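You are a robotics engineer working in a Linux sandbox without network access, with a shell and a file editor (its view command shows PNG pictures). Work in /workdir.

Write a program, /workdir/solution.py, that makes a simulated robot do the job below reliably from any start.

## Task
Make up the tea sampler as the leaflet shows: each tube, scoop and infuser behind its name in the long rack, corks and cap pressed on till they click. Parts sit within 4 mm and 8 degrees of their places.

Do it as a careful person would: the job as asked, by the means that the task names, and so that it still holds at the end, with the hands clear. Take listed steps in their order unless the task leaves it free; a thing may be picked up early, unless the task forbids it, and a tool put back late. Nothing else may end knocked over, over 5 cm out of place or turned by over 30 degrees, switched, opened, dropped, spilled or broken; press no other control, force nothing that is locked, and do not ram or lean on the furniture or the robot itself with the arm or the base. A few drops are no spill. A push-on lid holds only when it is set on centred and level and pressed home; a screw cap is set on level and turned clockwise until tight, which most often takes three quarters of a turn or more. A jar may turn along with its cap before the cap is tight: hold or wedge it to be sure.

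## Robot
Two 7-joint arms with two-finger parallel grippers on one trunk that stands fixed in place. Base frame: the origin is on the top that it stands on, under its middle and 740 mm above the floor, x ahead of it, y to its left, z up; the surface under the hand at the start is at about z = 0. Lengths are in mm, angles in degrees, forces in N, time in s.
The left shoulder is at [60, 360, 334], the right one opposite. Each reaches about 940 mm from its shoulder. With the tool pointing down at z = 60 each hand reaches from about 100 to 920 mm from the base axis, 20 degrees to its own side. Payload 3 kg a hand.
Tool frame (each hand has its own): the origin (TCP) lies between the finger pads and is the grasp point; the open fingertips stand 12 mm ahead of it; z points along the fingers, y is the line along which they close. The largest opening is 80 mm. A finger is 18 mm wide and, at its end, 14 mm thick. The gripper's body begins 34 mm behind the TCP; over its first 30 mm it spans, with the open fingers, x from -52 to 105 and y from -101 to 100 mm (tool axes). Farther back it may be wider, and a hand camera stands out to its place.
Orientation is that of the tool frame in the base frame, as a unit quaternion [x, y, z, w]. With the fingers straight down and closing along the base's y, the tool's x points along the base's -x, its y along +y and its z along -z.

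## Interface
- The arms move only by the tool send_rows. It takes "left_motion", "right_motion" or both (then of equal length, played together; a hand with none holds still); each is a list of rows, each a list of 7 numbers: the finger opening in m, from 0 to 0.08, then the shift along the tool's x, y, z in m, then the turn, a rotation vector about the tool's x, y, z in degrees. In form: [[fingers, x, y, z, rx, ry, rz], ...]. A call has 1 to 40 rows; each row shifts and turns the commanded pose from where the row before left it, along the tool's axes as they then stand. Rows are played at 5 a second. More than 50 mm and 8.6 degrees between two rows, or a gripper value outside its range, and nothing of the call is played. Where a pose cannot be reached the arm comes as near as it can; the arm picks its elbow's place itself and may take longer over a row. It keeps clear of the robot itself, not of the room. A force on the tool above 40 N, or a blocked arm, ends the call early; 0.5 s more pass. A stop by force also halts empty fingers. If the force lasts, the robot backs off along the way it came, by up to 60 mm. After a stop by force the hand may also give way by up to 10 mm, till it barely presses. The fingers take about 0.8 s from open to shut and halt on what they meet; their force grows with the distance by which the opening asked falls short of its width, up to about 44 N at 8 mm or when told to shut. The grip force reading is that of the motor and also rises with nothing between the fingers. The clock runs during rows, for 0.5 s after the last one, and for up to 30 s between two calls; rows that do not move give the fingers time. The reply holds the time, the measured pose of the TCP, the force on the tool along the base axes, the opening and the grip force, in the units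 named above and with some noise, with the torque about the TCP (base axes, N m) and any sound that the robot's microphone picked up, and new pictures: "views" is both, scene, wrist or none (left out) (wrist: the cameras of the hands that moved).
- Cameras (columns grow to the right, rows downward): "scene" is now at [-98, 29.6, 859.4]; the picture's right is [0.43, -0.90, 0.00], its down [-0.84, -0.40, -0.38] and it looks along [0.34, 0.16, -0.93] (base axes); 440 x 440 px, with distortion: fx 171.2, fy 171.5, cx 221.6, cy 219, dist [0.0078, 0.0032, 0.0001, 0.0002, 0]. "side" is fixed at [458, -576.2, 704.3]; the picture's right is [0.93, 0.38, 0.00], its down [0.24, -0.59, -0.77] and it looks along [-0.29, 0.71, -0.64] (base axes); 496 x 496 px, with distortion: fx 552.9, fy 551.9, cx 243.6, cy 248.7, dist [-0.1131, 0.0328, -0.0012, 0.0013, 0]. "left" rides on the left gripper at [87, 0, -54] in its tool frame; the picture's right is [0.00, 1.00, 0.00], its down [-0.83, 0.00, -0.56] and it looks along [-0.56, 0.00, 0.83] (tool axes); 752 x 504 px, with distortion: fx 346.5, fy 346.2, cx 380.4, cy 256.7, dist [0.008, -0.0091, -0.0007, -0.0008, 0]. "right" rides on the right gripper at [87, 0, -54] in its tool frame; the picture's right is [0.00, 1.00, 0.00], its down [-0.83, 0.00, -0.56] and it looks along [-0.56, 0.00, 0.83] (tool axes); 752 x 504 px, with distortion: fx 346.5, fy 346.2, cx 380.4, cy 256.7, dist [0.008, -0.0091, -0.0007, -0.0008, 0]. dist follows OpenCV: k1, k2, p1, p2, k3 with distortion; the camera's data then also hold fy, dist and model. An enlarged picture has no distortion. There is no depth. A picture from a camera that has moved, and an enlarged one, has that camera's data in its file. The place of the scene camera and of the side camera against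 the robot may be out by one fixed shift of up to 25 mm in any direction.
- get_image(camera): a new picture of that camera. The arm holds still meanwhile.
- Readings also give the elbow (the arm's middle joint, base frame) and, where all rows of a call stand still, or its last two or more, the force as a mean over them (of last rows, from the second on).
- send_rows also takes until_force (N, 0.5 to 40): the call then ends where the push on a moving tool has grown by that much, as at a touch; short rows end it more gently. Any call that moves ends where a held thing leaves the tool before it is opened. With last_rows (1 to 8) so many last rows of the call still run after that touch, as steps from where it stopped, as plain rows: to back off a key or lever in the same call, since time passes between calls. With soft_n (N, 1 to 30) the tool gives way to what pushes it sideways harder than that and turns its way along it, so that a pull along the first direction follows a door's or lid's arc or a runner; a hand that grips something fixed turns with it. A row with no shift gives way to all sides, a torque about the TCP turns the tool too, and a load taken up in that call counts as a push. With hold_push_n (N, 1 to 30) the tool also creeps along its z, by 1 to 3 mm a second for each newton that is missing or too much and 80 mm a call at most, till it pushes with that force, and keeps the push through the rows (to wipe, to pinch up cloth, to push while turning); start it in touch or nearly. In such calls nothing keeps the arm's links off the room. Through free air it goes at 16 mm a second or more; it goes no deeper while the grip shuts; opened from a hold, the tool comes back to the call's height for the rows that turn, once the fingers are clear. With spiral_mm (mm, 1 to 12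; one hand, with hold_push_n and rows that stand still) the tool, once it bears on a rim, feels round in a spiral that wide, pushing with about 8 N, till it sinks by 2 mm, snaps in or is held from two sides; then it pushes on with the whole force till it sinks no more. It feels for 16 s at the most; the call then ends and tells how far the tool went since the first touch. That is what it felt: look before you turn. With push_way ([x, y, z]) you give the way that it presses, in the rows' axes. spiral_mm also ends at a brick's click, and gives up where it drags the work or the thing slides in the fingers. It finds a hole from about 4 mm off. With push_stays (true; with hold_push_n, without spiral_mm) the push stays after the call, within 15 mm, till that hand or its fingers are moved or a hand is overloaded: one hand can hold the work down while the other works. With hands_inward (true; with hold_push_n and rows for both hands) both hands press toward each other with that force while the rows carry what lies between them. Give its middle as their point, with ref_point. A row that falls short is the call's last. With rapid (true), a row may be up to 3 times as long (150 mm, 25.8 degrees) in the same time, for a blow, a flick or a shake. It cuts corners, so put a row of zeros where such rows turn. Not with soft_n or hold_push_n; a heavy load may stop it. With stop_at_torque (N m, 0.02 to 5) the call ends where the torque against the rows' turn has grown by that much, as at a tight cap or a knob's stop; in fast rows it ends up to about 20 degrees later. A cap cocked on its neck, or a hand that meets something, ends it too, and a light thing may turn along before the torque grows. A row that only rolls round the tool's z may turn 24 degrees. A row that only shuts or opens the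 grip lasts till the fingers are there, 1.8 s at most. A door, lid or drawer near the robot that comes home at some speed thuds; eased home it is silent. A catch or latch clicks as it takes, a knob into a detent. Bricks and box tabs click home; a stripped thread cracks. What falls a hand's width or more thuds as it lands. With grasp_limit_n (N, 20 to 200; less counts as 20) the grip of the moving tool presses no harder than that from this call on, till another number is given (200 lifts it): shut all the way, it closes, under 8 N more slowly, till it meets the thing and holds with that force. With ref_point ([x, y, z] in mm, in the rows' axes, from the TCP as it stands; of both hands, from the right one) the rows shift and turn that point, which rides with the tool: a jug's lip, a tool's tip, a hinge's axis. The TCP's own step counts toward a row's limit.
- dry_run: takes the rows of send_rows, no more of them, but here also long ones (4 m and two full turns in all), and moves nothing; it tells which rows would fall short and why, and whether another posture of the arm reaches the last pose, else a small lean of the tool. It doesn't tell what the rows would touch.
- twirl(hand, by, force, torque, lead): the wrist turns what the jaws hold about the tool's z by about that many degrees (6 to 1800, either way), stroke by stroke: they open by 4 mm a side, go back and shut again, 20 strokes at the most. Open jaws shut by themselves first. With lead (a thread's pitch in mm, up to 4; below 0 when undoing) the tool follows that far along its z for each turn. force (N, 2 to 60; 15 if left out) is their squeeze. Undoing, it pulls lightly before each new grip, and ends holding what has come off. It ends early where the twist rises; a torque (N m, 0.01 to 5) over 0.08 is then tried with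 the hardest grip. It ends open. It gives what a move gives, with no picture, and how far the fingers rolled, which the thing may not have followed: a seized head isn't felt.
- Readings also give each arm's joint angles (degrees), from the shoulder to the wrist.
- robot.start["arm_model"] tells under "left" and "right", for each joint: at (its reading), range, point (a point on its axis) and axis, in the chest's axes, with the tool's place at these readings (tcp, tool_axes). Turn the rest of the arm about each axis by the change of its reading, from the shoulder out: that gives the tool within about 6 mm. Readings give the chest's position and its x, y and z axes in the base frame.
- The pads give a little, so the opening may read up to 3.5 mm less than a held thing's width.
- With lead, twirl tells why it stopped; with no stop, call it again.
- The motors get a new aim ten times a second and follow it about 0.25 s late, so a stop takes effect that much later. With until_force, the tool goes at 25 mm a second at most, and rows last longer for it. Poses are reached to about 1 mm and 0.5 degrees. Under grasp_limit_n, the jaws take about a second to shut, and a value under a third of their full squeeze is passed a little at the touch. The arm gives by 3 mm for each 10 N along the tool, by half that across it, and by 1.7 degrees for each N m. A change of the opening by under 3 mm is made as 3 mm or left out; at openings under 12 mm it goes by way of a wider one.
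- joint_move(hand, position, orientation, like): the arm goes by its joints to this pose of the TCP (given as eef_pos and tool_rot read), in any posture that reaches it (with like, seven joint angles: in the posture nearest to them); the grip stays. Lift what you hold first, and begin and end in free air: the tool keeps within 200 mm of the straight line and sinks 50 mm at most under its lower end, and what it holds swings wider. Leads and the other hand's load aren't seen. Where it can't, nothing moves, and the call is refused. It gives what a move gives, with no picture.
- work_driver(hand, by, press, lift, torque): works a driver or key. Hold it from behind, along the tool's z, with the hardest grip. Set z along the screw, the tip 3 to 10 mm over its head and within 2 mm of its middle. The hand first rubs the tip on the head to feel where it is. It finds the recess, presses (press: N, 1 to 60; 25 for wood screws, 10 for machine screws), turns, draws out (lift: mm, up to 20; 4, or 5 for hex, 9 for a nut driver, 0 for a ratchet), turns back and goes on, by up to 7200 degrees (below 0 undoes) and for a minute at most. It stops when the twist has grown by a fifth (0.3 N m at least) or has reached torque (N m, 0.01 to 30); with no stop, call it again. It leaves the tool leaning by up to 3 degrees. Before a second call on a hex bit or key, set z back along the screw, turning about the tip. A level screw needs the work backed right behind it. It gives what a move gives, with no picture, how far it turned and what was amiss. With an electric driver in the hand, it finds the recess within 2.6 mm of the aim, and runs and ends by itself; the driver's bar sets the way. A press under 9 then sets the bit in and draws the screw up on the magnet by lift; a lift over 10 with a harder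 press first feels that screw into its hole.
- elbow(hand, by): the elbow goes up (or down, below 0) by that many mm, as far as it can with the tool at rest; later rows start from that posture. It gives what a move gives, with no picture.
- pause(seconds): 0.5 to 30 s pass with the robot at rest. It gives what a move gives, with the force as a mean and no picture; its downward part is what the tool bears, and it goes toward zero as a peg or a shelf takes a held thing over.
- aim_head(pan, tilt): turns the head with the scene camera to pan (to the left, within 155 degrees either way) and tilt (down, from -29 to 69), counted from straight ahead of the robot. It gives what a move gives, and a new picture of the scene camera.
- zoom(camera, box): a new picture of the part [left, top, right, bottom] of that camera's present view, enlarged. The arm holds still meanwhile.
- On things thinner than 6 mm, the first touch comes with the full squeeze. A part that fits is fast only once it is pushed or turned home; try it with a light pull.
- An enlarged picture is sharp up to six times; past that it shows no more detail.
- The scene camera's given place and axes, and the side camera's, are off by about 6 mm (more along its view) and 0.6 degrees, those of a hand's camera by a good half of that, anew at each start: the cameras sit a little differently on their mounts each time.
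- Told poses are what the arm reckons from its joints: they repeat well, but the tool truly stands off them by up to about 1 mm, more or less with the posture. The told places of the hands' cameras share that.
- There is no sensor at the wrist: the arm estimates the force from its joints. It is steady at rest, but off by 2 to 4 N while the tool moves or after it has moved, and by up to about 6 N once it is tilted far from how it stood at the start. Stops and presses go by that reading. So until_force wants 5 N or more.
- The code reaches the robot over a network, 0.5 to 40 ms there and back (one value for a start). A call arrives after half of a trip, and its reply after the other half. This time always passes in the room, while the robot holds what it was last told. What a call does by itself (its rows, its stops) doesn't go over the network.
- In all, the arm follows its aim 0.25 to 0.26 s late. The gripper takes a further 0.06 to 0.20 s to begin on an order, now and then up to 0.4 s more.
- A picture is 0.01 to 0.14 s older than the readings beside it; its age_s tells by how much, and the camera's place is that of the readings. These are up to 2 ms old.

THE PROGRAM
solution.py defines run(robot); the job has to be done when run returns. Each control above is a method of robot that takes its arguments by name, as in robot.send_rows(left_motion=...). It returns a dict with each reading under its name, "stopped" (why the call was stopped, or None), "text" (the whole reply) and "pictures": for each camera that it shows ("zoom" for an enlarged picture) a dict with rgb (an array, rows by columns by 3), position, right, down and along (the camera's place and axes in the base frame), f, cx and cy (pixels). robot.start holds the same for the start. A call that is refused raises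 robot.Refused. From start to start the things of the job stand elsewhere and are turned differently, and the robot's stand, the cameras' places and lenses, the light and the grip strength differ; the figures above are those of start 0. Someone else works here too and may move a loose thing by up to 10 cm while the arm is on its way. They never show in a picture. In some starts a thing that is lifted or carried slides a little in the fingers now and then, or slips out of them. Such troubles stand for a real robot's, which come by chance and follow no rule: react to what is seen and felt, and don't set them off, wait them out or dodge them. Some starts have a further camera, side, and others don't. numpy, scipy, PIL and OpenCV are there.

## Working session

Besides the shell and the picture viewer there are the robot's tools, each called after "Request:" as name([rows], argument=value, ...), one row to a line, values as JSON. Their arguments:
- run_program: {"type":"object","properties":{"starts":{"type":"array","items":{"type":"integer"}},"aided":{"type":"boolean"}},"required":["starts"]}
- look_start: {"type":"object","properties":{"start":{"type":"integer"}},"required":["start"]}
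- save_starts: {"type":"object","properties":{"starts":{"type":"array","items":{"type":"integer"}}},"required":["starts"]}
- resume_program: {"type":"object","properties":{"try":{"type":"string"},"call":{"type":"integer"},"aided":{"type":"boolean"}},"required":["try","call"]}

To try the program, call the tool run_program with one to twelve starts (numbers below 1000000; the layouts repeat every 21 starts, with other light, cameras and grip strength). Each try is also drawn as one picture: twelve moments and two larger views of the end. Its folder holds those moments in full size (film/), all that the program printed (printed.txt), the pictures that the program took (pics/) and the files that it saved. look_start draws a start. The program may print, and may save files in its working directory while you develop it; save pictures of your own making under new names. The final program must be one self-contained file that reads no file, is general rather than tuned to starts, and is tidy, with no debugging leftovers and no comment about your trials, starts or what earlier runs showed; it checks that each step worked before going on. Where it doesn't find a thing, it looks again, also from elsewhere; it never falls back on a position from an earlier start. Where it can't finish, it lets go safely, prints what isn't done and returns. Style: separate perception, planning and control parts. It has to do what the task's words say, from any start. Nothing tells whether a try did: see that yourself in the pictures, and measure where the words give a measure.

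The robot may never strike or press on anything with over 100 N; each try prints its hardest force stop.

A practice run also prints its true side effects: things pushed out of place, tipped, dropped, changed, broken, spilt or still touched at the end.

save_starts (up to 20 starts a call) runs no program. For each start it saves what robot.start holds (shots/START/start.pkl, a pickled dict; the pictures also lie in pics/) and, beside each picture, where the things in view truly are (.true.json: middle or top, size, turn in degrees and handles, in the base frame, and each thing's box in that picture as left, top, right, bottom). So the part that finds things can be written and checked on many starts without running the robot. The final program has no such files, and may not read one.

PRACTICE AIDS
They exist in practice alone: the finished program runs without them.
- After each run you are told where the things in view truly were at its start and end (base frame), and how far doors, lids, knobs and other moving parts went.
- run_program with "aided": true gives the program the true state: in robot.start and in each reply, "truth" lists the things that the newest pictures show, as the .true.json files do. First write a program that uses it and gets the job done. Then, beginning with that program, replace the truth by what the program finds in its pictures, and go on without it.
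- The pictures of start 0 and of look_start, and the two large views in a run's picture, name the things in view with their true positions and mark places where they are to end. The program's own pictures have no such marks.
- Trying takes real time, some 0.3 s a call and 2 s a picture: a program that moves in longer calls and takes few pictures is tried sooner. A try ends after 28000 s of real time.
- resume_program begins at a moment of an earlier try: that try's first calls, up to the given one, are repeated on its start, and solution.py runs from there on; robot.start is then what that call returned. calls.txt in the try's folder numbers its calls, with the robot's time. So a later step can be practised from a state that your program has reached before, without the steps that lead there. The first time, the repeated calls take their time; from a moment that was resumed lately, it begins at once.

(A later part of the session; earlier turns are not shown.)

```bash
cd /workdir; cat dev/src/00_head.py dev/src/10_view.py dev/src/15_shapes.py
```

```text
"""Makes up the tea sampler in the leaflet's order: tubes, corks, scoop, infuser, cap.

Parts of this file: geometry, perception, planning, control, and the job itself.
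Lengths are in mm and angles in degrees, in the robot's base frame unless said otherwise.
"""
import copy
import itertools
from contextlib import suppress
from dataclasses import dataclass, field, replace
from functools import cached_property

import cv2
import numpy as np
from scipy import ndimage
from scipy.optimize import least_squares, linear_sum_assignment
from scipy.sparse.csgraph import dijkstra
from scipy.spatial.transform import Rotation

HANDS = ("left", "right")
UP = np.array([0.0, 0.0, 1.0])


# ======================================================================== geometry

def turn_z(angle):
    c, s = np.cos(np.radians(angle)), np.sin(np.radians(angle))
    return np.array([[c, -s, 0.0], [s, c, 0.0], [0.0, 0.0, 1.0]])


def turn_by(vector):
    """Rotation matrix of a rotation vector in degrees."""
    return Rotation.from_rotvec(vector, degrees=True).as_matrix()


def turn_of(matrix):
    """Rotation vector, in degrees, of a rotation matrix."""
    return Rotation.from_matrix(matrix).as_rotvec(degrees=True)


def wrap(angle):
    return (angle + 180.0) % 360.0 - 180.0


def dot(a, b):
    return (a * b).sum(-1)


def norm(a):
    return np.linalg.norm(a, axis=-1)


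def at_height(xy, z):
    return np.array([xy[0], xy[1], z], float)


def tool_axes(yaw, lean=0.0):
    """Fingers down, the camera facing `yaw`; a positive lean points the fingers that way too and lowers the camera."""
    return turn_z(yaw) @ np.diag([-1.0, 1.0, -1.0]) @ turn_by([0.0, -lean, 0.0])


@dataclass
class Block:
    """A box with rounded edges; with no width it is a rod, with no size a ball."""
    centre: np.ndarray
    half: tuple
    axes: np.ndarray = field(default_factory=lambda: np.eye(3))
    radius: float = 0.0

    def distance(self, points):
        inside = np.abs((points - self.centre) @ self.axes) - self.half
        return norm(np.maximum(inside, 0)) + np.minimum(inside.max(-1), 0) - self.radius


@dataclass
class Can:
    """An upright cylinder, with a coat that rounds its edges."""
    centre: np.ndarray
    low: float
    high: float
    radius: float
    coat: float = 0.0

    def distance(self, points):
        out = norm(points[..., :2] - self.centre[:2]) - self.radius
        over = np.maximum(points[..., 2] - self.high, self.low - points[..., 2])
        return np.hypot(np.maximum(out, 0), np.maximum(over, 0)) + np.minimum(np.maximum(out, over), 0) - self.coat


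def least_distance(points, blocks):
    return np.min([block.distance(points).min(-1) for block in blocks], 0)


def skin(x, y, z, pitch):
    """Points on the faces of the box that spans these three ranges."""
    ticks = [np.linspace(a, b, int(np.ceil((b - a) / pitch)) + 1) for a, b in (x, y, z)]
    grid = np.stack(np.meshgrid(*ticks, indexing="ij"), -1)
    outer = np.ones(grid.shape[:3], bool)
    outer[1:-1, 1:-1, 1:-1] = False
    return grid[outer]


HAND_BODY = np.concatenate([skin((-22, 22), (-102, 102), (-100, -34), 11), skin((-52, -28), (-19, 19), (-82, -42), 9),
                            skin((22, 72), (-6, 6), (-95, -68), 12), skin((76, 108), (-20, 20), (-76, -43), 9)])


def guard_balls(opening):
    """The balls (x, y, z, radius) by which the robot keeps a hand off itself, in the tool frame."""
    half = np.array([(0.6, opening / 2 + 3.8, -2, 12.6), (0, 79.3, -52, 20.5), (0, 63, -108.5, 32.8)])
    return np.concatenate([half, half * [1, -1, 1, 1], [(91, 0, -70.4, 16.3), (-40, 0, -62, 15.8)]])


def finger_parts(opening):
    """Points on the tips and the shanks of both fingers, in the tool frame."""
    tip = skin((-9, 9), (0, 14), (-6, 12), 4.7)
    shank = np.concatenate([skin((-9.5, 9.5), (3, 16), (-12, -8), 6), skin((-10, 10), (7, 21), (-22, -18), 7),
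                            skin((-11, 11), (6, 27), (-34, -28), 7)])
    return [(part + [0, opening / 2, 0]) * [1, side, 1] for side in (1, -1) for part in (tip, shank)]


# ======================================================================== perception: pictures and outlines

CAMERA_PLACE = np.array([87.0, 0.0, -53.6])  # of a hand's camera, in the tool frame
CAMERA_AXES = np.array([[0, 1, 0], [-0.8265, 0, -0.5629], [-0.5629, 0, 0.8265]]).T
CAMERA_SLANT = 34.3


class View:
    """A hand camera's picture, taken with the TCP at `tcp`.

    `mount` (shift and turn in the camera's axes) tells how the camera sits off its nominal place.
    """

    def __init__(self, picture, tcp, opening, mount):
        self.rgb = picture["rgb"].astype(np.float32)
        axes = np.stack([picture["right"], picture["down"], picture["along"]], 1)
        self.told_axes = Rotation.from_matrix(axes).as_matrix()
        self.tcp, self.tool_axes = tcp, self.told_axes @ CAMERA_AXES.T
        self.told_position = tcp + self.tool_axes @ CAMERA_PLACE
        self.focal = np.array([picture["f"], picture.get("fy", picture["f"])], float)
        self.centre = np.array([picture["cx"], picture["cy"]], float)
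        self.dist = np.array(picture.get("dist", np.zeros(5)), float)
        self.size = np.array(self.rgb.shape[1::-1])
        self.grey, self.white, self.light = self.rgb.mean(2), self.rgb.min(2), self.rgb.mean(2) ** 2 / 200
        self.warmth, self.yellow = self.rgb @ np.float32([1, 0, -1]), self.rgb @ np.float32([-1.36, 4, -2.64])
        self.set_mount(mount)
        self.free = np.ones(self.grey.shape, np.uint8)  # zero where the fingers are in the way
        for part in finger_parts(opening):
            pixels = self.project(part @ self.tool_axes.T + tcp).astype(np.int32)
            cv2.fillConvexPoly(self.free, cv2.convexHull(pixels), 0)
        self.free = cv2.erode(self.free, np.ones((5, 5))).astype(np.float32)

    def set_mount(self, mount):
        self.position = self.told_position + self.told_axes @ mount[:3]
        self.axes = self.told_axes @ turn_by(mount[3:])

    def project(self, points):
        """Pixels of points; those behind the camera or far outside its field land far off the picture."""
        local = (points - self.position) @ self.axes
        depth = np.maximum(local[..., 2], 1e-3)
        x, y = np.clip(local[..., 0] / depth, -2, 2), np.clip(local[..., 1] / depth, -2, 2)
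        k1, k2, p1, p2, k3 = self.dist
        r2 = x * x + y * y
        held = np.minimum(r2, 3.0)
        gain = 1 + held * (k1 + held * (k2 + held * k3))
        bent = np.stack([x * gain + 2 * p1 * x * y + p2 * (r2 + 2 * x * x),
                         y * gain + p1 * (r2 + 2 * y * y) + 2 * p2 * x * y], -1)
        return bent * self.focal + self.centre

    def shows(self, pixels, border=2.0):
        return ((pixels >= border) & (pixels <= self.size - 1 - border)).all(-1) & (sample(self.free, pixels) > 0.5)

    def scale(self, point):
        """Pixels to a mm at this point."""
        return self.focal[0] / max((point - self.position) @ self.axes[:, 2], 1.0)

    def colours(self, points):
        """The colours at these points, and which of them the picture shows."""
        pixels = self.project(points)
        return sample(self.rgb, pixels), self.shows(pixels)

    def plan(self, grid, z):
        """The picture as a plan of the level z: colours, and where it is shown."""
        return self.colours(np.concatenate([grid, np.full(grid.shape[:2] + (1,), z)], -1))

    @cached_property
    def wood(self):
        """The tint of the table in this picture."""
        colours, shown = self.plan(grid_of(np.array([[0, -450], [430, 450]]), 8.0), 0.0)
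        return np.median(tint(colours[shown] if shown.any() else self.rgb.reshape(-1, 3)), 0)


def tint(colours):
    """Red and blue against green, on a log scale: the same in light and shade."""
    level = np.log(colours + 8)
    return level[..., ::2] - level[..., 1:2]


def grid_of(area, pitch):
    return np.stack(np.meshgrid(*[np.arange(a, b, pitch) for a, b in area.T], indexing="ij"), -1)


def in_sight(eyes, points, screens):
    """Which points can be seen from their eyes, past these blocks."""
    way = eyes - points
    rays = points[..., None, :] + np.arange(3.0, 170, 4)[:, None] * (way / norm(way)[..., None])[..., None, :]
    return least_distance(rays, screens) > 0


def sample(image, pixels):
    flat = pixels.reshape(-1, 2).astype(np.float32)
    padded = np.pad(flat, ((0, 256 - len(flat) % 256), (0, 0))).reshape(-1, 256, 2)
    values = cv2.remap(image, padded, None, cv2.INTER_LINEAR, borderMode=cv2.BORDER_REPLICATE)
    return values.reshape((-1,) + image.shape[2:])[:len(flat)].reshape(pixels.shape[:-1] + image.shape[2:])


def ring(radius, z, count=36):
    angle = np.linspace(0, 2 * np.pi, count, endpoint=False)
    return np.stack([radius * np.cos(angle), radius * np.sin(angle), np.full(count, float(z))], 1)


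@dataclass
class Outline:
    """Points on a thing's edges, each with the edge's direction and the way to its lighter side (zero: it has none)."""
    points: np.ndarray
    along: np.ndarray
    lighter: np.ndarray

    @staticmethod
    def circle(centre, radius, count=36, dark_inside=True):
        out = ring(1.0, 0, count)
        return Outline(centre + radius * out, np.cross(UP, out), out if dark_inside else -out)

    @staticmethod
    def line(a, b, lighter, count):
        a, b = np.array(a, float), np.array(b, float)
        return Outline(np.linspace(a, b, count), np.tile((b - a) / norm(b - a), (count, 1)),
                       np.tile(np.array(lighter, float), (count, 1)))

    @staticmethod
    def join(outlines):
        return Outline(*(np.concatenate([getattr(o, name) for o in outlines]) for name in ("points", "along", "lighter")))

    def where(self, keep):
        return Outline(self.points[keep], self.along[keep], self.lighter[keep])

    def placed(self, position, axes):
        return Outline(self.points @ axes.T + position, self.along @ axes.T, self.lighter @ axes.T)


def find_edges(view, outline, reach, image=None):
    """For each outline point the nearest strong edge across it: pixel, normal, step in brightness (-1: not shown)."""
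    pixels = view.project(outline.points)
    along = view.project(outline.points + 0.1 * outline.along) - pixels
    along /= np.maximum(norm(along), 1e-9)[:, None]
    normal = along[:, ::-1] * [1, -1]
    normal *= np.sign(dot(normal, view.project(outline.points + 0.1 * outline.lighter) - pixels))[:, None]
    offsets = np.arange(-np.ceil(reach) - 3, np.ceil(reach) + 3.1, 0.5)
    spots = pixels[:, None, None] + offsets[:, None, None] * normal[:, None, None] \
        + np.array([-1.0, 0, 1])[:, None] * along[:, None, None]
    profile = sample(view.grey if image is None else image, spots).mean(2)
    slope = 5 * ndimage.gaussian_filter1d(profile, 2.0, axis=1, order=1)
    peak = (slope >= np.roll(slope, 1, 1)) & (slope > np.roll(slope, -1, 1)) & (np.abs(offsets) <= reach)
    best = (np.where(peak, slope, 0) * np.exp(-0.5 * (offsets / reach) ** 2)).argmax(1).clip(1, len(offsets) - 2)
    rows = np.arange(len(best))
    before, top, after = slope[rows, best - 1], slope[rows, best], slope[rows, best + 1]
    shift = offsets[best] + 0.25 * (after - before) / np.maximum(2 * top - before - after, 1e-6)
    step = np.where(view.shows(pixels, 4) & outline.lighter.any(1), np.where(peak[rows, best], top, 0).clip(0), -1)
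    return pixels + np.where(step > 0, shift, 0)[:, None] * normal, normal, step


@dataclass
class Fit:
    values: np.ndarray
    support: float  # the share of the shown outline that lies on clear edges


def fit_outline(views, model, guess, spread, reaches, image="grey", faint=3.0):
    """Adjusts `guess` till the outline `model(values, view)` lies on the pictures' edges.

    `spread` is how far each value may be off; `reaches` are the search widths in pixels, round by round.
    """
    guess, spread = np.array(guess, float), np.array(spread, float)
    values = guess.copy()
    for reach in reaches:
        edges = [find_edges(view, model(values, view), reach, getattr(view, image)) for view in views]
        steps = np.concatenate([step for _, _, step in edges])
        clear = steps > faint

        def misfit(x):
            return np.concatenate([dot(view.project(model(x, view).points) - pixels, normal)
                                   for view, (pixels, normal, _) in zip(views, edges)])

        off = misfit(values)
        slope = np.stack([(misfit(values + 0.01 * unit) - off) / 0.01 for unit in np.eye(len(values))], 1)
        change = np.zeros(len(values))
        for width in np.geomspace(reach, reach / 2.5 if reach > 2 else 0.4, 6):
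            weight = clear / (1 + ((off + slope @ change) / width) ** 2) ** 2 / max(width, 1.0) ** 2
            change = np.linalg.solve(slope.T * weight @ slope + np.diag(spread ** -2.0),
                                     (guess - values) / spread ** 2 - slope.T * weight @ off)
        values = values + change
    on_edge = np.sum(clear & (np.abs(off + slope @ change) < max(reaches[-1] / 2, 1.0)))
    return Fit(values, on_edge / max(np.sum(steps >= 0), len(steps) / (2 * len(views)), 1))


# ======================================================================== perception: the things' shapes

TEAS = ("mint", "rose", "chamomile", "lavender", "marigold", "cornflower", "rosehip", "cinnamon")
TOOLS = ("scoop", "infuser")
RACK_TOP, RACK_FLOOR, STAND_TOP, STAND_FLOOR = 42.0, 12.0, 25.0, 6.0
HOLES = {"scoop": (-163.0, 6.5), **{tea: (36.0 * i - 126, 13.5) for i, tea in enumerate(TEAS)},
         "infuser": (163.0, 9.5)}  # place along the rack and radius
BAND_RADIUS, BAND_LOW, BAND_HIGH = 13.3, 70.2, 81.8
# Radius and height of the corners of a stopper's head and plug.
CORK_HEAD = np.array([(10.5, 12.0), (12.4, 13.0), (13.2, 15.0), (13.2, 24.5), (12.9, 25.7), (12.0, 26.7), (10.7, 27.0)])
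CORK_PLUG = np.array([(9.7, 0.0), (10.75, 1.2), (10.75, 24.0)])
CAP_HEAD = np.array([(9.7, 9.0), (10.5, 10.0), (10.5, 23.5), (10.1, 24.8), (9.2, 25.7), (8.0, 26.0)])
CAP_PLUG = np.array([(6.3, 0.0), (7.0, 1.0), (7.0, 24.0)])


def pad_outline():
    """The dark pads of the open fingers, in the tool frame."""
    lines = []
    for s in (-1, 1):
        lines += [Outline.line([9, s * 49.5, -2.5], [9, s * 49.5, 8], [0, s, 0], 12),
                  Outline.line([7, s * 48.6, -5.3], [-7, s * 48.6, -5.3], [0, s, 0], 12),
                  Outline.line([9, s * 41.5, 9.7], [9, s * 47.5, 9.7], [0, 0, 1], 6),
                  Outline.line([-9, s * 41.5, -5.15], [-9, s * 46, -5.15], [0, 0, -1], 4),
                  Outline.line([-9, s * 40.3, -3.5], [-9, s * 40.3, -1], [0, -s, 0], 3)]
    return Outline.join(lines)


def holes_outline(names, count=20):
    """The rims of these holes, in the rack's frame."""
    return Outline.join([Outline.circle(np.array([HOLES[name][0], 0, RACK_TOP]), HOLES[name][1] - 0.1, count)
                         for name in names])


def facing(eye, radius):
    """Bearing of the eye from an upright cylinder, and the half angle of the side that it sees, in radians."""
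    return np.arctan2(eye[1], eye[0]), np.arccos(min(radius / max(norm(eye[:2]), 1e-6), 1.0))


def arc(radius, z, angles, lighter):
    """Part of a level circle; `lighter` is (outward, upward)."""
    out = np.stack([np.cos(angles), np.sin(angles), 0 * angles], 1)
    return Outline(radius * out + z * UP, np.cross(UP, out), lighter[0] * out + lighter[1] * UP)


def flanks(eye, radius, low, high, count, dark_inside=True):
    """The two sides of an upright cylinder as seen from `eye`."""
    bearing, half = facing(eye, radius)
    lines = []
    for angle in (bearing - half, bearing + half):
        out = np.array([np.cos(angle), np.sin(angle), 0])
        lines.append(Outline.line(radius * out + low * UP, radius * out + high * UP, out if dark_inside else -out, count))
    return Outline.join(lines)


def band_outline(eye):
    """A tube's white paper band, in the tube's frame."""
    bearing, half = facing(eye, BAND_RADIUS)
    angles = bearing + 0.93 * half * np.linspace(-1, 1, 21)
    return Outline.join([arc(BAND_RADIUS, BAND_LOW, angles, (0, 1)), arc(BAND_RADIUS, BAND_HIGH, angles, (0, -1)),
                         flanks(eye, BAND_RADIUS, BAND_LOW + 1.5, BAND_HIGH - 1.5, 6, dark_inside=False)])


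def silhouette(eye, profile, centre, count=48):
    """The edge of a dark, convex, turned body as seen from `eye`, at even angles about a point inside it."""
    depth = norm(eye - centre)
    sight = (eye - centre) / depth
    aside = np.cross(sight, UP) + [0, 1e-9, 0]
    plane = np.array([aside, np.cross(sight, aside)]) / norm(aside)
    body = np.concatenate([ring(radius, z, 48) for radius, z in profile]) - centre
    flat = body @ plane.T * (depth / (depth - body @ sight))[:, None]
    rays, normals = ring(1, 0, count)[:, :2], ring(1, 0, 180)[:, :2]
    lengths = (flat @ normals.T).max(0) / np.maximum(rays @ normals.T, 1e-6)
    out = normals[lengths.argmin(1)] @ plane
    return Outline(centre + lengths.min(1)[:, None] * rays @ plane, np.cross(sight, out), out)


def stopper_outline(head, plug, dark_plug):
    """The outline of a stopper's dark head and of what shows of its plug, in the stopper's frame."""
    def outline(eye):
        centre = 17.0 * UP
        wide, narrow = silhouette(eye, head, centre), silhouette(eye, plug, centre)
        beyond = norm(narrow.points - centre) > norm(wide.points - centre)
        wide.points[beyond], wide.along[beyond], wide.lighter[beyond] = (
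            narrow.points[beyond], narrow.along[beyond], narrow.lighter[beyond] * dark_plug)
        return wide
    return outline


def looks_in(eye, height):
    """Whether the eye is high enough to see into an opening at this height."""
    return eye[2] - height > 0.4 * norm(eye[:2])


def scoop_outline(eye):
    """The edge of the scoop's dark hollow, in the scoop's frame: its mouth faces x. It shows only from above."""
    out = ring(1.0, 0, 48)
    points = 11.35 * out
    points[:, 2] = np.minimum(118.3 - 2.5 * points[:, 0], 108.0)
    along = np.roll(points, -1, 0) - np.roll(points, 1, 0)
    return Outline(points, along / norm(along)[:, None], out * looks_in(eye, 108))


def infuser_outline(eye):
    """The edge of the infuser's dark bore, in the infuser's frame."""
    rim = Outline.circle(100 * UP, 7.5)
    return replace(rim, lighter=rim.lighter * looks_in(eye, 100))


def seen_from(view, shape, position, axes):
    """The outline `shape(eye)` of a thing with this pose."""
    return shape((view.position - position) @ axes).placed(position, axes)


def calibrate(views, rack_pose):
    """How a hand's camera sits on its mount, from the open fingers' pads and several views of the empty rack.

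    The fit's values are the mount, the rack's pose, and small shifts for what the arm reckons amiss.
    """
    pads, holes = pad_outline(), holes_outline(TEAS, 12)
    fingers = copy.copy(views[0])
    fingers.grey = np.median([view.grey for view in views], 0).astype(np.float32)
    fingers.free = np.ones_like(fingers.free)
    on_fingers = Outline.join([pads] * 3).placed(fingers.tcp, fingers.tool_axes)

    def pads_only(values, view):
        view.set_mount(values)
        return on_fingers

    spread = [4, 4, 7, 0.3, 0.3, 0.3]
    mount = max((fit_outline([fingers], pads_only, [*shift, 0, 0, 0], spread, (14, 8, 4, 2), faint=6)
                 for shift in itertools.product((0, -3.5, 3.5, -7, 7), (0, -3.5, 3.5, -7, 7), (0, -7, 7))),
                key=lambda fit: fit.support).values

    def model(values, view):
        view.set_mount(values[:6])
        if view is fingers:
            return on_fingers
        wobble = values[10:].reshape(-1, 3)[views.index(view)]
        return holes.placed(at_height(values[6:8], values[9]) + wobble, turn_z(values[8]))

    fit = fit_outline([fingers] + views, model, np.r_[mount, rack_pose, np.zeros(1 + 3 * len(views))],
                      spread + [10, 10, 3, 0.7] + [0.4] * 3 * len(views), (12, 9, 6, 4, 3, 2, 2))
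    for view in views:
        view.set_mount(fit.values[:6])
    return fit


def right_way_round(views, pose):
    """The rack's pose with its x towards the wider end hole."""
    ends = holes_outline(TOOLS, 30)
    fits = [fit_outline(views, lambda values, view: ends.placed(at_height(values, 0), turn_z(values[2])),
                        np.add(pose, [0, 0, turn]), [0.3, 0.3, 0.1], (2, 2)) for turn in (0, 180)]
    note("way round", [round(fit.support, 2) for fit in fits])
    return np.array([pose[0], pose[1], wrap(pose[2] + 180 * (fits[1].support > fits[0].support))])
```

```bash
cd /workdir; cat dev/src/20_find.py dev/src/25_scene.py | cut -c1-200
```

```text
# ======================================================================== perception: finding things on the table

TABLE = np.array([[-110.0, -800.0], [650.0, 830.0]])  # the corners of the area that is searched
# Tints and shades count against the table's.
TEA_TINTS = {"mint": (-0.35, -0.20), "rose": (0.25, 0.45), "chamomile": (-0.05, -0.27), "lavender": (-0.05, 0.72),
             "marigold": (0.30, -0.49), "cornflower": (-0.38, 0.84), "rosehip": (0.63, 0.15), "cinnamon": (0.16, 0.06)}
PATCH, PATCH_HEIGHT = np.array([[-40.0, -40], [40.5, 40.5]]), 13.0  # the plan in which a stopper's colours are read
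SHADES = {"table": ((-0.15, 0.0, 0.0), (0.24, 0.035, 0.045)), "stained wood": ((-0.72, 0.125, 0.06), (0.32, 0.045, 0.1)),
          "bare cork": ((-0.03, -0.01, 0.16), (0.24, 0.035, 0.06)),
          "rubber": ((-0.95, -0.14, 0.30), (0.33, 0.055, 0.09))}  # brightness and tint: their mean and spread


def stamp(shape, yaw, pitch, reach):
    """The pattern `shape(x, y)` turned by yaw, as a kernel for plans."""
    spots = grid_of(np.array([[-reach] * 2, [reach + 1] * 2], float), pitch) @ turn_z(yaw)[:2, :2]
    return shape(spots[..., 0], spots[..., 1]).astype(np.float32)


def peaks(score, grid, floor, apart):
    """The cells of the local maxima above `floor`, best first."""
    size = 2 * int(apart / (grid[1, 0, 0] - grid[0, 0, 0])) + 1
    found = []
    for cell in sorted(map(tuple, np.argwhere((score > floor) & (score == ndimage.maximum_filter(score, size)))),
                       key=lambda cell: -score[cell]):
        if all(norm(grid[cell] - grid[other]) > apart for other in found):
            found.append(cell)
    return found


class Ground:
    """Where the table is bare, and where it is white; whatever else lies on it counts as a low obstacle."""
    PITCH, HEIGHT = 2.5, 40.0

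    def __init__(self, views):
        self.grid = grid_of(TABLE, self.PITCH)
        plans = [view.plan(self.grid, 0.0) for view in views]
        white = sum(shown & (colours.min(2) > 0.55 * (colours.max(2) + 30)) for colours, shown in plans)
        self.white = white / np.maximum(sum(shown for _, shown in plans), 1)
        self.bare, self.known = np.zeros((2,) + self.white.shape, bool)
        self.update(views, [])

    def update(self, views, blocks):
        """Takes in more views, and known things: what lies close round those is their shadow, not an obstacle."""
        for view in views:
            colours, shown = view.plan(self.grid, 0.0)
            self.bare |= shown & (norm(tint(colours) - view.wood) < 0.08)
        for block in blocks:
            self.known |= block.distance(np.pad(self.grid, ((0, 0), (0, 0), (0, 1)), constant_values=6.0)) < 22
        free = ndimage.binary_closing(self.bare) | self.known
        self.room = self.PITCH * ndimage.distance_transform_edt(np.pad(free, 1))[1:-1, 1:-1]

    def distance(self, points):
        cells = np.round((points[..., :2] - TABLE[0]) / self.PITCH).astype(int).clip(0, np.array(self.bare.shape) - 1)
        return np.hypot(self.room[cells[..., 0], cells[..., 1]], np.maximum(points[..., 2] - self.HEIGHT, 0))


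def find_leaflets(ground):
    """A block for each leaflet: an A3 sheet that leans back at 60 degrees from a white edge on the table."""
    def strip(at, low, high):
        return lambda x, y: ((np.abs(x - at) < 12) & (np.abs(y) >= low) & (np.abs(y) < high)) / (24 * 420 / pitch ** 2)

    pitch, yaws = 2 * ground.PITCH, np.arange(-40.0, 41, 2)
    grid, white, bare = (plan[::2, ::2].astype(np.float32) for plan in (ground.grid, ground.white, ground.bare))
    scores = []
    for yaw in yaws:
        paper, beside, ahead, table = (
            cv2.filter2D(plan, -1, stamp(shape, yaw, pitch, 260), borderType=cv2.BORDER_REPLICATE)
            for plan, shape in ((white, strip(14, 0, 210)), (white, strip(14, 210, 250)),
                                (white, strip(-14, 0, 210)), (bare, strip(-14, 0, 210))))
        scores.append((paper - ahead - beside) * (table > 0.6))
    blocks = []
    for cell in peaks(np.max(scores, 0), grid, 0.55, 300):
        axes = turn_z(yaws[np.argmax(scores, 0)[cell]]) @ turn_by([0, 30, 0])
        blocks.append(Block(at_height(grid[cell], 0) + axes @ [70, 0, 100], (75, 213, 200), axes))
    return blocks


def find_rack(views, pitch=4.0):
    """Pose (x, y, yaw) of the rack, a dark bar with a row of darker holes, or None. Its x points to the infuser."""
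    def rack(x, y):
        off = np.hypot(x % 36 - 18, y)
        hole, between = (np.abs(x) < 144) & (off < 11), (np.abs(x) < 150) & (np.abs(y) < 20) & (off > 15)
        bar, table = (np.abs(x) < 180) & (np.abs(y) < 40), (np.abs(x) < 180) & (np.abs(np.abs(y) - 60) < 10)
        return sum(light / light.sum() - dark / dark.sum() for light, dark in ((between, hole), (table, bar)))

    grid = grid_of(TABLE, pitch)
    plans = [view.plan(grid, RACK_TOP) for view in views]
    count = sum(shown for _, shown in plans)
    level = sum(np.log(colour[..., 0] + 10) * shown for colour, shown in plans) / np.maximum(count, 1)
    level = np.where(count > 0, level, np.median(level[count > 0]) - 0.5).astype(np.float32)
    guesses = []
    for yaw in np.arange(-180.0, 0, 2.5):
        score = cv2.filter2D(level, -1, stamp(rack, yaw, pitch, 196))
        guesses.append((score.max(), *grid.reshape(-1, 2)[score.argmax()], yaw))
    _, x, y, yaw = max(guesses)
    rims = holes_outline(HOLES)
    fits = [fit_outline(views, lambda pose, view: rims.placed(at_height(pose, 0), turn_z(pose[2])),
                        [x + shift * np.cos(np.radians(yaw)), y + shift * np.sin(np.radians(yaw)), way],
                        [6, 6, 2], (6, 4, 3, 3)) for way in (yaw, yaw + 180) for shift in (-36, 0, 36)]
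    best = max(fits, key=lambda fit: fit.support)
    return best.values if best.support > 0.2 else None


def probe(view, spots, pattern):
    """Colours at a pattern of points (towards the camera, aside, up) about each spot, and where all are shown."""
    towards = view.position[:2] - spots
    towards /= np.maximum(norm(towards), 1e-6)[:, None]
    xy = spots[:, None] + pattern[:, :1] * towards[:, None] + pattern[:, 1:2] * (towards[:, None, ::-1] * [-1, 1])
    colours, shown = view.colours(np.concatenate([xy, np.broadcast_to(pattern[:, 2:], xy.shape[:2] + (1,))], -1))
    return colours, shown.all(1)


def fan(radius, z, angles):
    """Pattern points on a level circle; angle 0 is towards the camera."""
    angles = np.radians(angles)
    return np.stack([radius * np.cos(angles), radius * np.sin(angles), np.full(len(angles), float(z))], 1)


def score_map(views, grid, height, rate, share):
    """For each spot the mean of its best marks `rate(view, spots)`, from this share of the views that show it."""
    spots = grid.reshape(-1, 2)
    marks = np.full((len(views), len(spots)), np.nan)
    for row, view in zip(marks, views):
        seen = view.plan(grid, height)[1].ravel()
        row[seen] = rate(view, spots[seen])
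    used = np.maximum(np.ceil(share * np.isfinite(marks).sum(0)), 2)
    ranked = -np.sort(-np.nan_to_num(marks).clip(0), 0)
    return ((ranked * (np.arange(len(views))[:, None] < used)).sum(0) / used).reshape(grid.shape[:2])


def rate_blob(view, spots):
    """Marks for something of a stopper's size, standing or lying, whose tint is not the table's."""
    inside = np.concatenate([fan(3, 14, [0, 120, 240]), fan(7.5, 14, np.arange(0, 360, 40))])
    colours, shown = probe(view, spots, np.concatenate([inside, fan(25, 14, np.arange(0, 360, 30))]))
    within, around = np.split(np.minimum(norm(tint(colours) - view.wood) / 0.14, 1), [len(inside)], 1)
    return np.where(shown, within.mean(1) - around.mean(1), np.nan)


def rate_band(view, spots):
    """Marks for the white band of a tube in a stand: paler than what is below, above and beside it."""
    z = STAND_FLOOR + (BAND_LOW + BAND_HIGH) / 2
    pattern = [fan(BAND_RADIUS, z + up, np.arange(-60, 61, 20)) for up in (0, -16, 17)] + [fan(21, z, [-75, 75])]
    colours, shown = probe(view, spots, np.concatenate(pattern))
    band, below, above, beside = np.split(colours.min(2), [7, 14, 21], 1)
    marks = np.sort((band - np.maximum(below, above)) / (band + 40), 1)[:, 1:].clip(-0.2, 0.5).mean(1)
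    marks *= (5 * np.median(band / (colours[:, :7].max(2) + 10), 1) - 1.25).clip(0, 1)
    level = np.median(band, 1)
    marks = np.minimum(marks, (level - beside.max(1)) / (level + 40) + 0.15)
    return np.where(shown & (norm(view.position[:2] - spots) > 0.2 * (view.position[2] - z)), marks, np.nan)


def stand_places(pose, side):
    """The feet of a stand's four tubes and of its tool; `side` is where the back tube stands."""
    places = np.array([[0, -58, 0], [0, 0, 0], [0, 58, 0], [68, 58 * side, 0], [68, 0, 0]], float)
    return places @ turn_z(pose[2]).T + at_height(pose, STAND_FLOOR)


def find_stands(views, pitch=2.5):
    """The two stands, by the bands of their tubes: for each its pose and side, as `stand_places` takes them."""
    grid = grid_of(TABLE, pitch)
    marks = np.sqrt(ndimage.maximum_filter(score_map(views, grid, STAND_FLOOR + BAND_HIGH, rate_band, 0.6), 3))
    best, how = np.zeros(marks.shape), np.zeros(marks.shape + (2,))
    for side in (1, -1):
        for yaw in np.arange(-180.0, 180, 2):
            shifts = np.round(stand_places([0, 0, yaw], side)[:4, :2] / pitch).astype(int)
            score = np.mean([np.roll(marks, -shift, (0, 1)) for shift in shifts], 0) ** 2
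            how[score > best] = yaw, side
            best = np.maximum(best, score)
    stands = []
    for cell in peaks(best, grid, 0.12, 150)[:2]:
        yaw, side = how[cell]

        def bands(pose, view, side=side):
            return Outline.join([seen_from(view, band_outline, foot, np.eye(3)) for foot in stand_places(pose, side)[:4]])

        stands.append((fit_outline(views, bands, [*grid[cell], yaw], [4, 4, 3], (4, 3, 2, 2), "white").values, side))
    return stands


def tint_at(views, centre, radius):
    """The tint, against the table's, of a level disc, in the views that look down on it most steeply."""
    disc = np.concatenate([ring(radius * share, 0, 12) for share in (0.35, 0.7, 1.0)]) + centre
    tints = []
    for view in sorted(views, key=lambda view: norm((view.position - centre)[:2])):
        colours, shown = view.colours(disc)
        if shown.all():
            tints.append(tint(np.median(colours, 0)) - view.wood)
    return np.mean(tints[:2], 0) if tints else np.full(2, 9.0)


def name_teas(views, feet):
    """Which tea each tube holds: {tea: foot}. A tube whose colour fits none is left out."""
    seen = np.array([tint_at(views, foot + 71 * UP, 6) for foot in feet]).reshape(-1, 2)
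    misfit = norm(seen[:, None] - np.array([TEA_TINTS[tea] for tea in TEAS]))
    return {TEAS[j]: feet[i] for i, j in zip(*linear_sum_assignment(misfit ** 2)) if misfit[i, j] < 0.25}


def find_blobs(views):
    """Spots on the table where stoppers may be, each with its mark, the clearest first."""
    grid = grid_of(TABLE, 3.0)
    score = ndimage.gaussian_filter(score_map(views, grid, 14, rate_blob, 0.7), 1.0)
    return [(grid[cell], score[cell]) for cell in peaks(score, grid, 0.28, 18)]


def shades_around(view, spot):
    """Brightness and tint on the PATCH about this spot, against the table's there; and where they are shown."""
    table, shown = view.colours(ring(32, 0) + at_height(spot, 0))
    table = np.median(table[np.argsort(norm(tint(table) - view.wood) + ~shown)[:12]], 0)
    colours, shown = view.plan(grid_of(PATCH + spot[:2], 1.0), PATCH_HEIGHT)
    colours, shown = ndimage.gaussian_filter(colours, (1.2, 1.2, 0))[::2, ::2], shown[::2, ::2]
    return np.dstack([np.log((colours[..., 1] + 8) / (table[1] + 8)), tint(colours) - tint(table)]), shown


def resemblance(shades, stuff):
    """1 where the shades are like those of this stuff, -1 where they are like the table's, 0 where they are like neither."""
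    table, own = (np.minimum(norm((shades - mean) / spread) ** 2 / 12, 1) for mean, spread in (SHADES["table"], SHADES[stuff]))
    return (table - own).astype(np.float32)
# ======================================================================== perception: what is known of the scene

@dataclass(eq=False)
class Kind:
    """A kind of part. Heights count from its foot."""
    height: float
    radius: float
    opaque: float  # it hides what is behind it up to this height
    grip: float  # where the TCP takes it
    outline: callable
    image: str  # the picture's channel in which its outline stands out
    plug: float = 0.0  # how deep it goes into what it stoppers
    stuffs: tuple = ()  # what a stopper's head and plug are made of
    lies: tuple = (90,)  # its tilts when it lies: on its side, or tipped onto its plug


TUBE = Kind(100.0, 13.0, BAND_HIGH, 90.0, band_outline, "white")
SCOOP = Kind(108.0, 13.5, 108.0, 89.0, scoop_outline, "light")
KINDS = {**{tea: TUBE for tea in TEAS}, "scoop": SCOOP,
         "infuser": Kind(100.0, 9.0, 100.0, 90.0, infuser_outline, "grey"),
         "cork": Kind(27.0, 13.5, 27.0, 24.0, stopper_outline(CORK_HEAD, CORK_PLUG, False), "yellow", 11.0,
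                      ("stained wood", "bare cork"), (90, 75)),
         "cap": Kind(26.0, 10.5, 26.0, 20.0, stopper_outline(CAP_HEAD, CAP_PLUG, True), "warmth", 9.0, ("rubber", "rubber"))}
ROBOT_BLOCKS = (
    [Block(np.array([60.0, y, 65]), (0, 0, 65), radius=62) for y in (-360, 360)]
    + [Block(np.array([60.0, y, 0]), (0, 0, 10), radius=78) for y in (-360, 360)]
    + [Block(np.array([-25.0, y, 20]), (40, 60, 40), radius=32) for y in (-360, 360)]
    + [Block(np.array([0.0, 0, 0]), (0, 0, 40), radius=52), Block(np.array([-15.0, 0, 85]), (82, 26, 10), radius=6),
       Block(np.array([-60.0, 0, 475]), (12, 8, 385), turn_by([0, -8.5, 0]), 10),
       Block(np.array([-110.0, 0, 860]), (0, 0, 0), radius=90)])
# The robot keeps its hands out of a wide zone round the foot of each arm.
ZONES = {hand: [Can(np.array([65.5, 354.0 * side]), -50, 144, 87.5, coat) for side, coat in ((own, 12.5), (-own, 18))]
         for hand, own in zip(HANDS, (1, -1))}
BEHIND_MAST = Block(np.array([-560.0, 0, 500]), (500, 1, 800))  # no arm reaches round the back of the mast
TOP = Block(np.array([300.0, 0, -100]), (900, 1500, 100))
WALL = Block(np.array([880.0, 0, 0]), (200, 1500, 1500))
LOW_AIR = Block(np.array([300.0, 0, 0]), (900, 1500, 130))  # all that stands on the table, but for the leaflets
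ANY_LEAFLET = Block(np.array([680.0, 0, 0]), (200, 1500, 270))


@dataclass(eq=False)
class Place:
    """Where a part is, or is to go: in or over a hole of the rack, in a stand, or on the table."""
    foot: np.ndarray
    yaw: float = 0.0  # where the scoop's mouth faces, or where a lying part's top points
    hole: str = None
    depth: float = 0.0  # how far under a rim the foot is
    tilt: int = 0  # about 90 if it lies, 180 if it stands on its head

    @property
    def lying(self):
        return 0 < self.tilt < 180

    @property
    def axes(self):
        return turn_z(self.yaw) @ turn_by([0, self.tilt, 0])

    def points_like(self, other):
        return self.axes[:, 2] @ other.axes[:, 2] > 0.9

    def swung(self, swing, position, axes):
        """A pose that goes along with a part as it swings in its hole: it leans about x and y, and spins about z."""
        turn, pivot = turn_by([swing[0], swing[1], 0]) @ turn_z(swing[2]), self.foot + 0.6 * self.depth * UP
        return pivot + turn @ (position - pivot), turn @ axes


def on_table(kind, spot, tilt=0, yaw=0.0):
    """The place of a part that rests on the table with its middle over this spot."""
    place = Place(None, yaw, tilt=tilt)
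    place.foot = at_height(spot, kind.radius if place.lying else kind.height / 2) - kind.height / 2 * place.axes[:, 2]
    return place


@dataclass(eq=False)
class Part:
    name: str
    place: Place
    flaw: str = None  # what is amiss with it though it is in its place

    @property
    def kind(self):
        return KINDS[self.name]

    @property
    def middle(self):
        return self.place.foot + self.place.axes[:, 2] * self.kind.height / 2

    def body(self, height):
        foot, axes, radius = self.place.foot, self.place.axes, self.kind.radius + 0.5
        if self.place.tilt:
            return Block(foot + axes[:, 2] * height / 2, (radius, radius, height / 2), axes)
        return Can(foot, foot[2], foot[2] + height, radius)


class Scene:
    def __init__(self):
        self.rack, self.ground, self.parts = None, None, []
        self.stands, self.leaflets = [], [ANY_LEAFLET]
        self.barred = []  # (hand, tcp, axes) that the robot would not go to
        self.drawn = set()  # the numbers of the stands that have been drawn back

    def seat(self, hole, stopper=None):
        """The place in this hole of the rack or, for a stopper, on what stands in it."""
        rim, depth = (RACK_FLOOR + 100, KINDS[stopper].plug) if stopper else (RACK_TOP, RACK_TOP - RACK_FLOOR)
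        foot = turn_z(self.rack[2]) @ [HOLES[hole][0], 0, 0] + at_height(self.rack, rim - depth)
        return Place(foot, self.rack[2] - 90, hole, depth)

    def at(self, hole, stopper=False):
        """The part that stands in this hole, or the stopper on it, or None."""
        return next((part for part in self.parts if part.place.hole == hole and bool(part.kind.plug) == stopper), None)

    def named(self, name):
        return [part for part in self.parts if part.name == name]

    def missing(self):
        """The names of the parts that are yet to be found."""
        return [name for name in KINDS if len(self.named(name)) < (len(TEAS) if name == "cork" else 1)]

    def move_rack(self, pose):
        """Takes the rack, and what stands in it, to be at this pose."""
        turn = turn_z(pose[2] - self.rack[2])
        for part in self.parts:
            if part.place.hole:
                part.place.foot = turn @ (part.place.foot - at_height(self.rack, 0)) + at_height(pose, 0)
                part.place.yaw += pose[2] - self.rack[2]
        self.rack = np.array(pose)

    def stand_of(self, tool):
        return int(np.argmin([stand.distance(tool.place.foot) for stand in self.stands]))

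    def draw_stand(self, tool, shift):
        """Takes this tool, and the stand that it is in, to be shifted."""
        number = self.stand_of(tool)
        self.drawn.add(number)
        self.stands[number].centre = self.stands[number].centre + shift
        tool.place = replace(tool.place, foot=tool.place.foot + shift)
        self.ground.update([], self.stands)

    def furniture(self):
        centre, axes = at_height(self.rack, 0), turn_z(self.rack[2])
        return [TOP, WALL, Block(centre, (182, 24, RACK_TOP), axes), Block(centre, (188, 45, 6), axes),
                *self.stands, *self.leaflets]

    def solids(self, without=None):
        return self.furniture() + [part.body(part.kind.height) for part in self.parts if part is not without]

    def screens(self, without=None):
        return self.furniture()[1:] + ROBOT_BLOCKS + [part.body(part.kind.opaque) for part in self.parts if part is not without]

    def airspace(self):
        """What a travelling arm keeps clear of."""
        return [LOW_AIR, WALL, *self.leaflets]


def locate(views, kind, place, screens, reach):
    """Where a part near `place` is in the views, and the share of its outline that shows there.

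    `reach` is how many mm from `place` its edges are sought.
    """
    def placed(values):
        return replace(place, foot=values[:3], yaw=values[3])

    def outline(values, view):
        return seen_from(view, kind.outline, values[:3], placed(values).axes)

    guess = np.array([*place.foot, place.yaw])
    seen = {view: in_sight(view.position, outline(guess, view).points, screens) for view in views}
    views = [view for view in views if seen[view].any()]
    if not views:
        return place, 0.0
    reaches = np.maximum(np.array([reach, 0.9]) * views[-1].scale(place.foot + kind.grip * UP), [3.0, 2.0])
    fit = fit_outline(views, lambda values, view: outline(values, view).where(seen[view]), guess,
                      [4.0, 4.0, 0.7, 15.0 if place.lying else 1.0], np.geomspace(*reaches, 4), kind.image)
    return placed(fit.values), fit.support


def attitude(views, kind, place):
    """How a part has swung in its hole against this place, and the share of its outline that shows so.

    In the wide hole of a stand it can lean far over. A fourth value takes up how far shading shifts the edges.
    """
    def outline(values, view):
        edge = seen_from(view, kind.outline, *place.swung(values[:3], place.foot, place.axes))
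        return replace(edge, points=edge.points + values[3] * edge.lighter)

    leans = [np.zeros(3)] + ([] if place.hole else [*ring(7.0, 0, 6), *ring(13.0, 0, 12), *ring(18.0, 0, 16)])
    spins = (0, -25, 25, -50, 50) if kind is SCOOP else (0,)
    fits = [fit_outline(views, outline, [*lean[:2], spin, 0], [3, 3, 15, 0.5], (12, 8, 5, 3, 2, 2), kind.image)
            for lean in leans for spin in spins]
    best = max(fits, key=lambda fit: fit.support - norm(fit.values[:3]) / 1000)
    return best.values[:3], best.support


def locate_rack(views, scene, hole, screens):
    """The rack's pose by the rims of this empty hole and those near it, and the share of them that shows there."""
    near = [name for name in HOLES if name == hole or not scene.at(name) and abs(HOLES[name][0] - HOLES[hole][0]) < 80]
    rims = Outline.join([holes_outline([hole], 40), holes_outline(near)])
    rims.points[:, 0] -= HOLES[hole][0]
    guess = np.array([*scene.seat(hole).foot[:2], 0.0, scene.rack[2]])

    def outline(values):
        return rims.placed(values[:3], turn_z(values[3]))

    seen = {view: in_sight(view.position, outline(guess).points, screens) for view in views}
    fit = fit_outline(views, lambda values, view: outline(values).where(seen[view]), guess, [3, 3, 0.7, 0.2], (7, 4, 2, 2))
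    yaw = fit.values[3]
    return np.r_[fit.values[:2] - turn_z(yaw)[:2, 0] * HOLES[hole][0], yaw], fit.support


def read_stands(views, scene):
    """Enters the stands, their tubes and their tools into the scene."""
    stands = find_stands(views)
    places = [stand_places(*stand) for stand in stands]
    scene.stands = [Block(at_height((feet[1] + feet[4]) / 2, 0), (57, 82, STAND_TOP), turn_z(pose[2]))
                    for (pose, _), feet in zip(stands, places)]
    teas = name_teas(views, [foot for feet in places for foot in feet[:4]])
    scene.parts = [Part(tea, Place(foot, depth=STAND_TOP - STAND_FLOOR)) for tea, foot in teas.items()]
    if len(stands) == 2:
        tools = [Place(feet[4], pose[2] + 180, depth=STAND_TOP - STAND_FLOOR)
                 for (pose, _), feet in zip(stands, places)]
        tools.sort(key=lambda place: tint_at(views, place.foot + 100 * UP, 6) @ [-1, 1])  # wood first, then steel
        scene.parts += [Part(name, place) for name, place in zip(TOOLS, tools)]


def head_and_plug(kind, place, eye):
    """Where on a plan about a stopper at this place its head shows from the eye, and where its plug."""
    plan = np.pad(grid_of(0.75 * PATCH, 2.0), ((0, 0), (0, 0), (0, 1)), constant_values=PATCH_HEIGHT)
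    heights = np.arange(0.75, kind.height + 1, 1.5)
    way = (eye - PATCH_HEIGHT * UP) / (eye[2] - PATCH_HEIGHT)
    rays = (plan[:, :, None] + (heights - PATCH_HEIGHT)[:, None] * way - place.foot) @ place.axes
    out, along = np.hypot(rays[..., 0], rays[..., 1]), rays[..., 2]
    head = (heights * ((out < kind.radius) & (along > kind.plug) & (along < kind.height))).max(-1)
    plug = (heights * ((out < kind.radius - 3) & (along > 0) & (along < kind.plug + 1))).max(-1)
    return (head > plug).astype(np.float32), (plug > head).astype(np.float32)


def likenesses(views, kind, spot, screens):
    """For each way a stopper can rest, the place near the spot that fits the colours best, and how well (1 at most)."""
    places = [on_table(kind, (0, 0), *rest) for rest in [(0, 0), (180, 0)] + [(90, yaw) for yaw in range(0, 360, 20)]]
    grid, middle = grid_of(PATCH, 2.0), at_height(spot, PATCH_HEIGHT)
    fit, area = np.zeros((len(places),) + grid.shape[:2]), 1e-6
    for view in views:
        shades, shown = shades_around(view, spot)
        if shown[16:25, 16:25].all() and in_sight(view.position, middle[None] + 7 * UP, screens)[0]:
            signs = [resemblance(shades, stuff) * shown for stuff in kind.stuffs]
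            masks = [head_and_plug(kind, place, view.position - at_height(spot, 0)) for place in places]
            weight = view.scale(middle) * (view.position[2] - PATCH_HEIGHT) / norm(view.position - middle)
            fit += weight * np.array([sum(cv2.filter2D(sign, -1, mask) for sign, mask in zip(signs, pair)) for pair in masks])
            area += weight * np.sum(masks) / len(places)
    fit = np.where(norm(grid) < 13, fit / area, -1).reshape(len(places), -1)
    return [(on_table(kind, spot[:2] + grid.reshape(-1, 2)[row.argmax()], place.tilt, place.yaw), row.max())
            for place, row in zip(places, fit)]


def settle_stopper(views, kind, spot, screens, expected=None):
    """How a stopper near this spot rests on the table, and the share of its outline that shows so; 0 if there is none."""
    guesses = [(place, likeness + 0.12 * bool(expected and place.points_like(expected)))
               for place, likeness in likenesses(views, kind, spot, screens)]
    best = max(likeness for _, likeness in guesses)
    if best < 0.2:
        return guesses[0][0], 0.0
    found = [(*locate(views, kind, place, screens, 4.0), likeness) for place, likeness in guesses if likeness > best - 0.18]
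    place, support, _ = max(found, key=lambda entry: entry[1] + entry[2])

    def resting(place, tilt):
        return on_table(kind, place.foot + kind.height / 2 * place.axes[:, 2], tilt, place.yaw)

    if place.lying:
        usual = expected.tilt if expected and expected.lying else 90
        place, support = max((locate(views, kind, resting(place, tilt), screens, 2.5) for tilt in kind.lies),
                             key=lambda entry: entry[1] + 0.06 * (entry[0].tilt == usual))
    return resting(place, place.tilt), support


def read_stoppers(views, scene):
    """Enters the corks and the cap on the table into the scene, in place of those known before."""
    scene.parts = [part for part in scene.parts if part.place.hole or not part.kind.plug]

    def room(spot):
        return least_distance(at_height(spot, 8)[None], scene.solids()[1:] + ROBOT_BLOCKS)

    for spot, mark in find_blobs(views):
        names = [name for name in ("cork", "cap") if name in scene.missing()]
        if names and room(spot) > 3:
            name, place, support = max(((name, *settle_stopper(views, KINDS[name], spot, scene.screens())) for name in names),
                                       key=lambda entry: entry[2])
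            note("stopper", name, spot.round(), place.tilt, round(mark, 2), round(support, 2))
            if support > max(1.08 - mark, 0.55) and room(Part(name, place).middle) > 5:
                scene.parts.append(Part(name, place))
    scene.ground.update(views, scene.solids()[2:] + ROBOT_BLOCKS)
```

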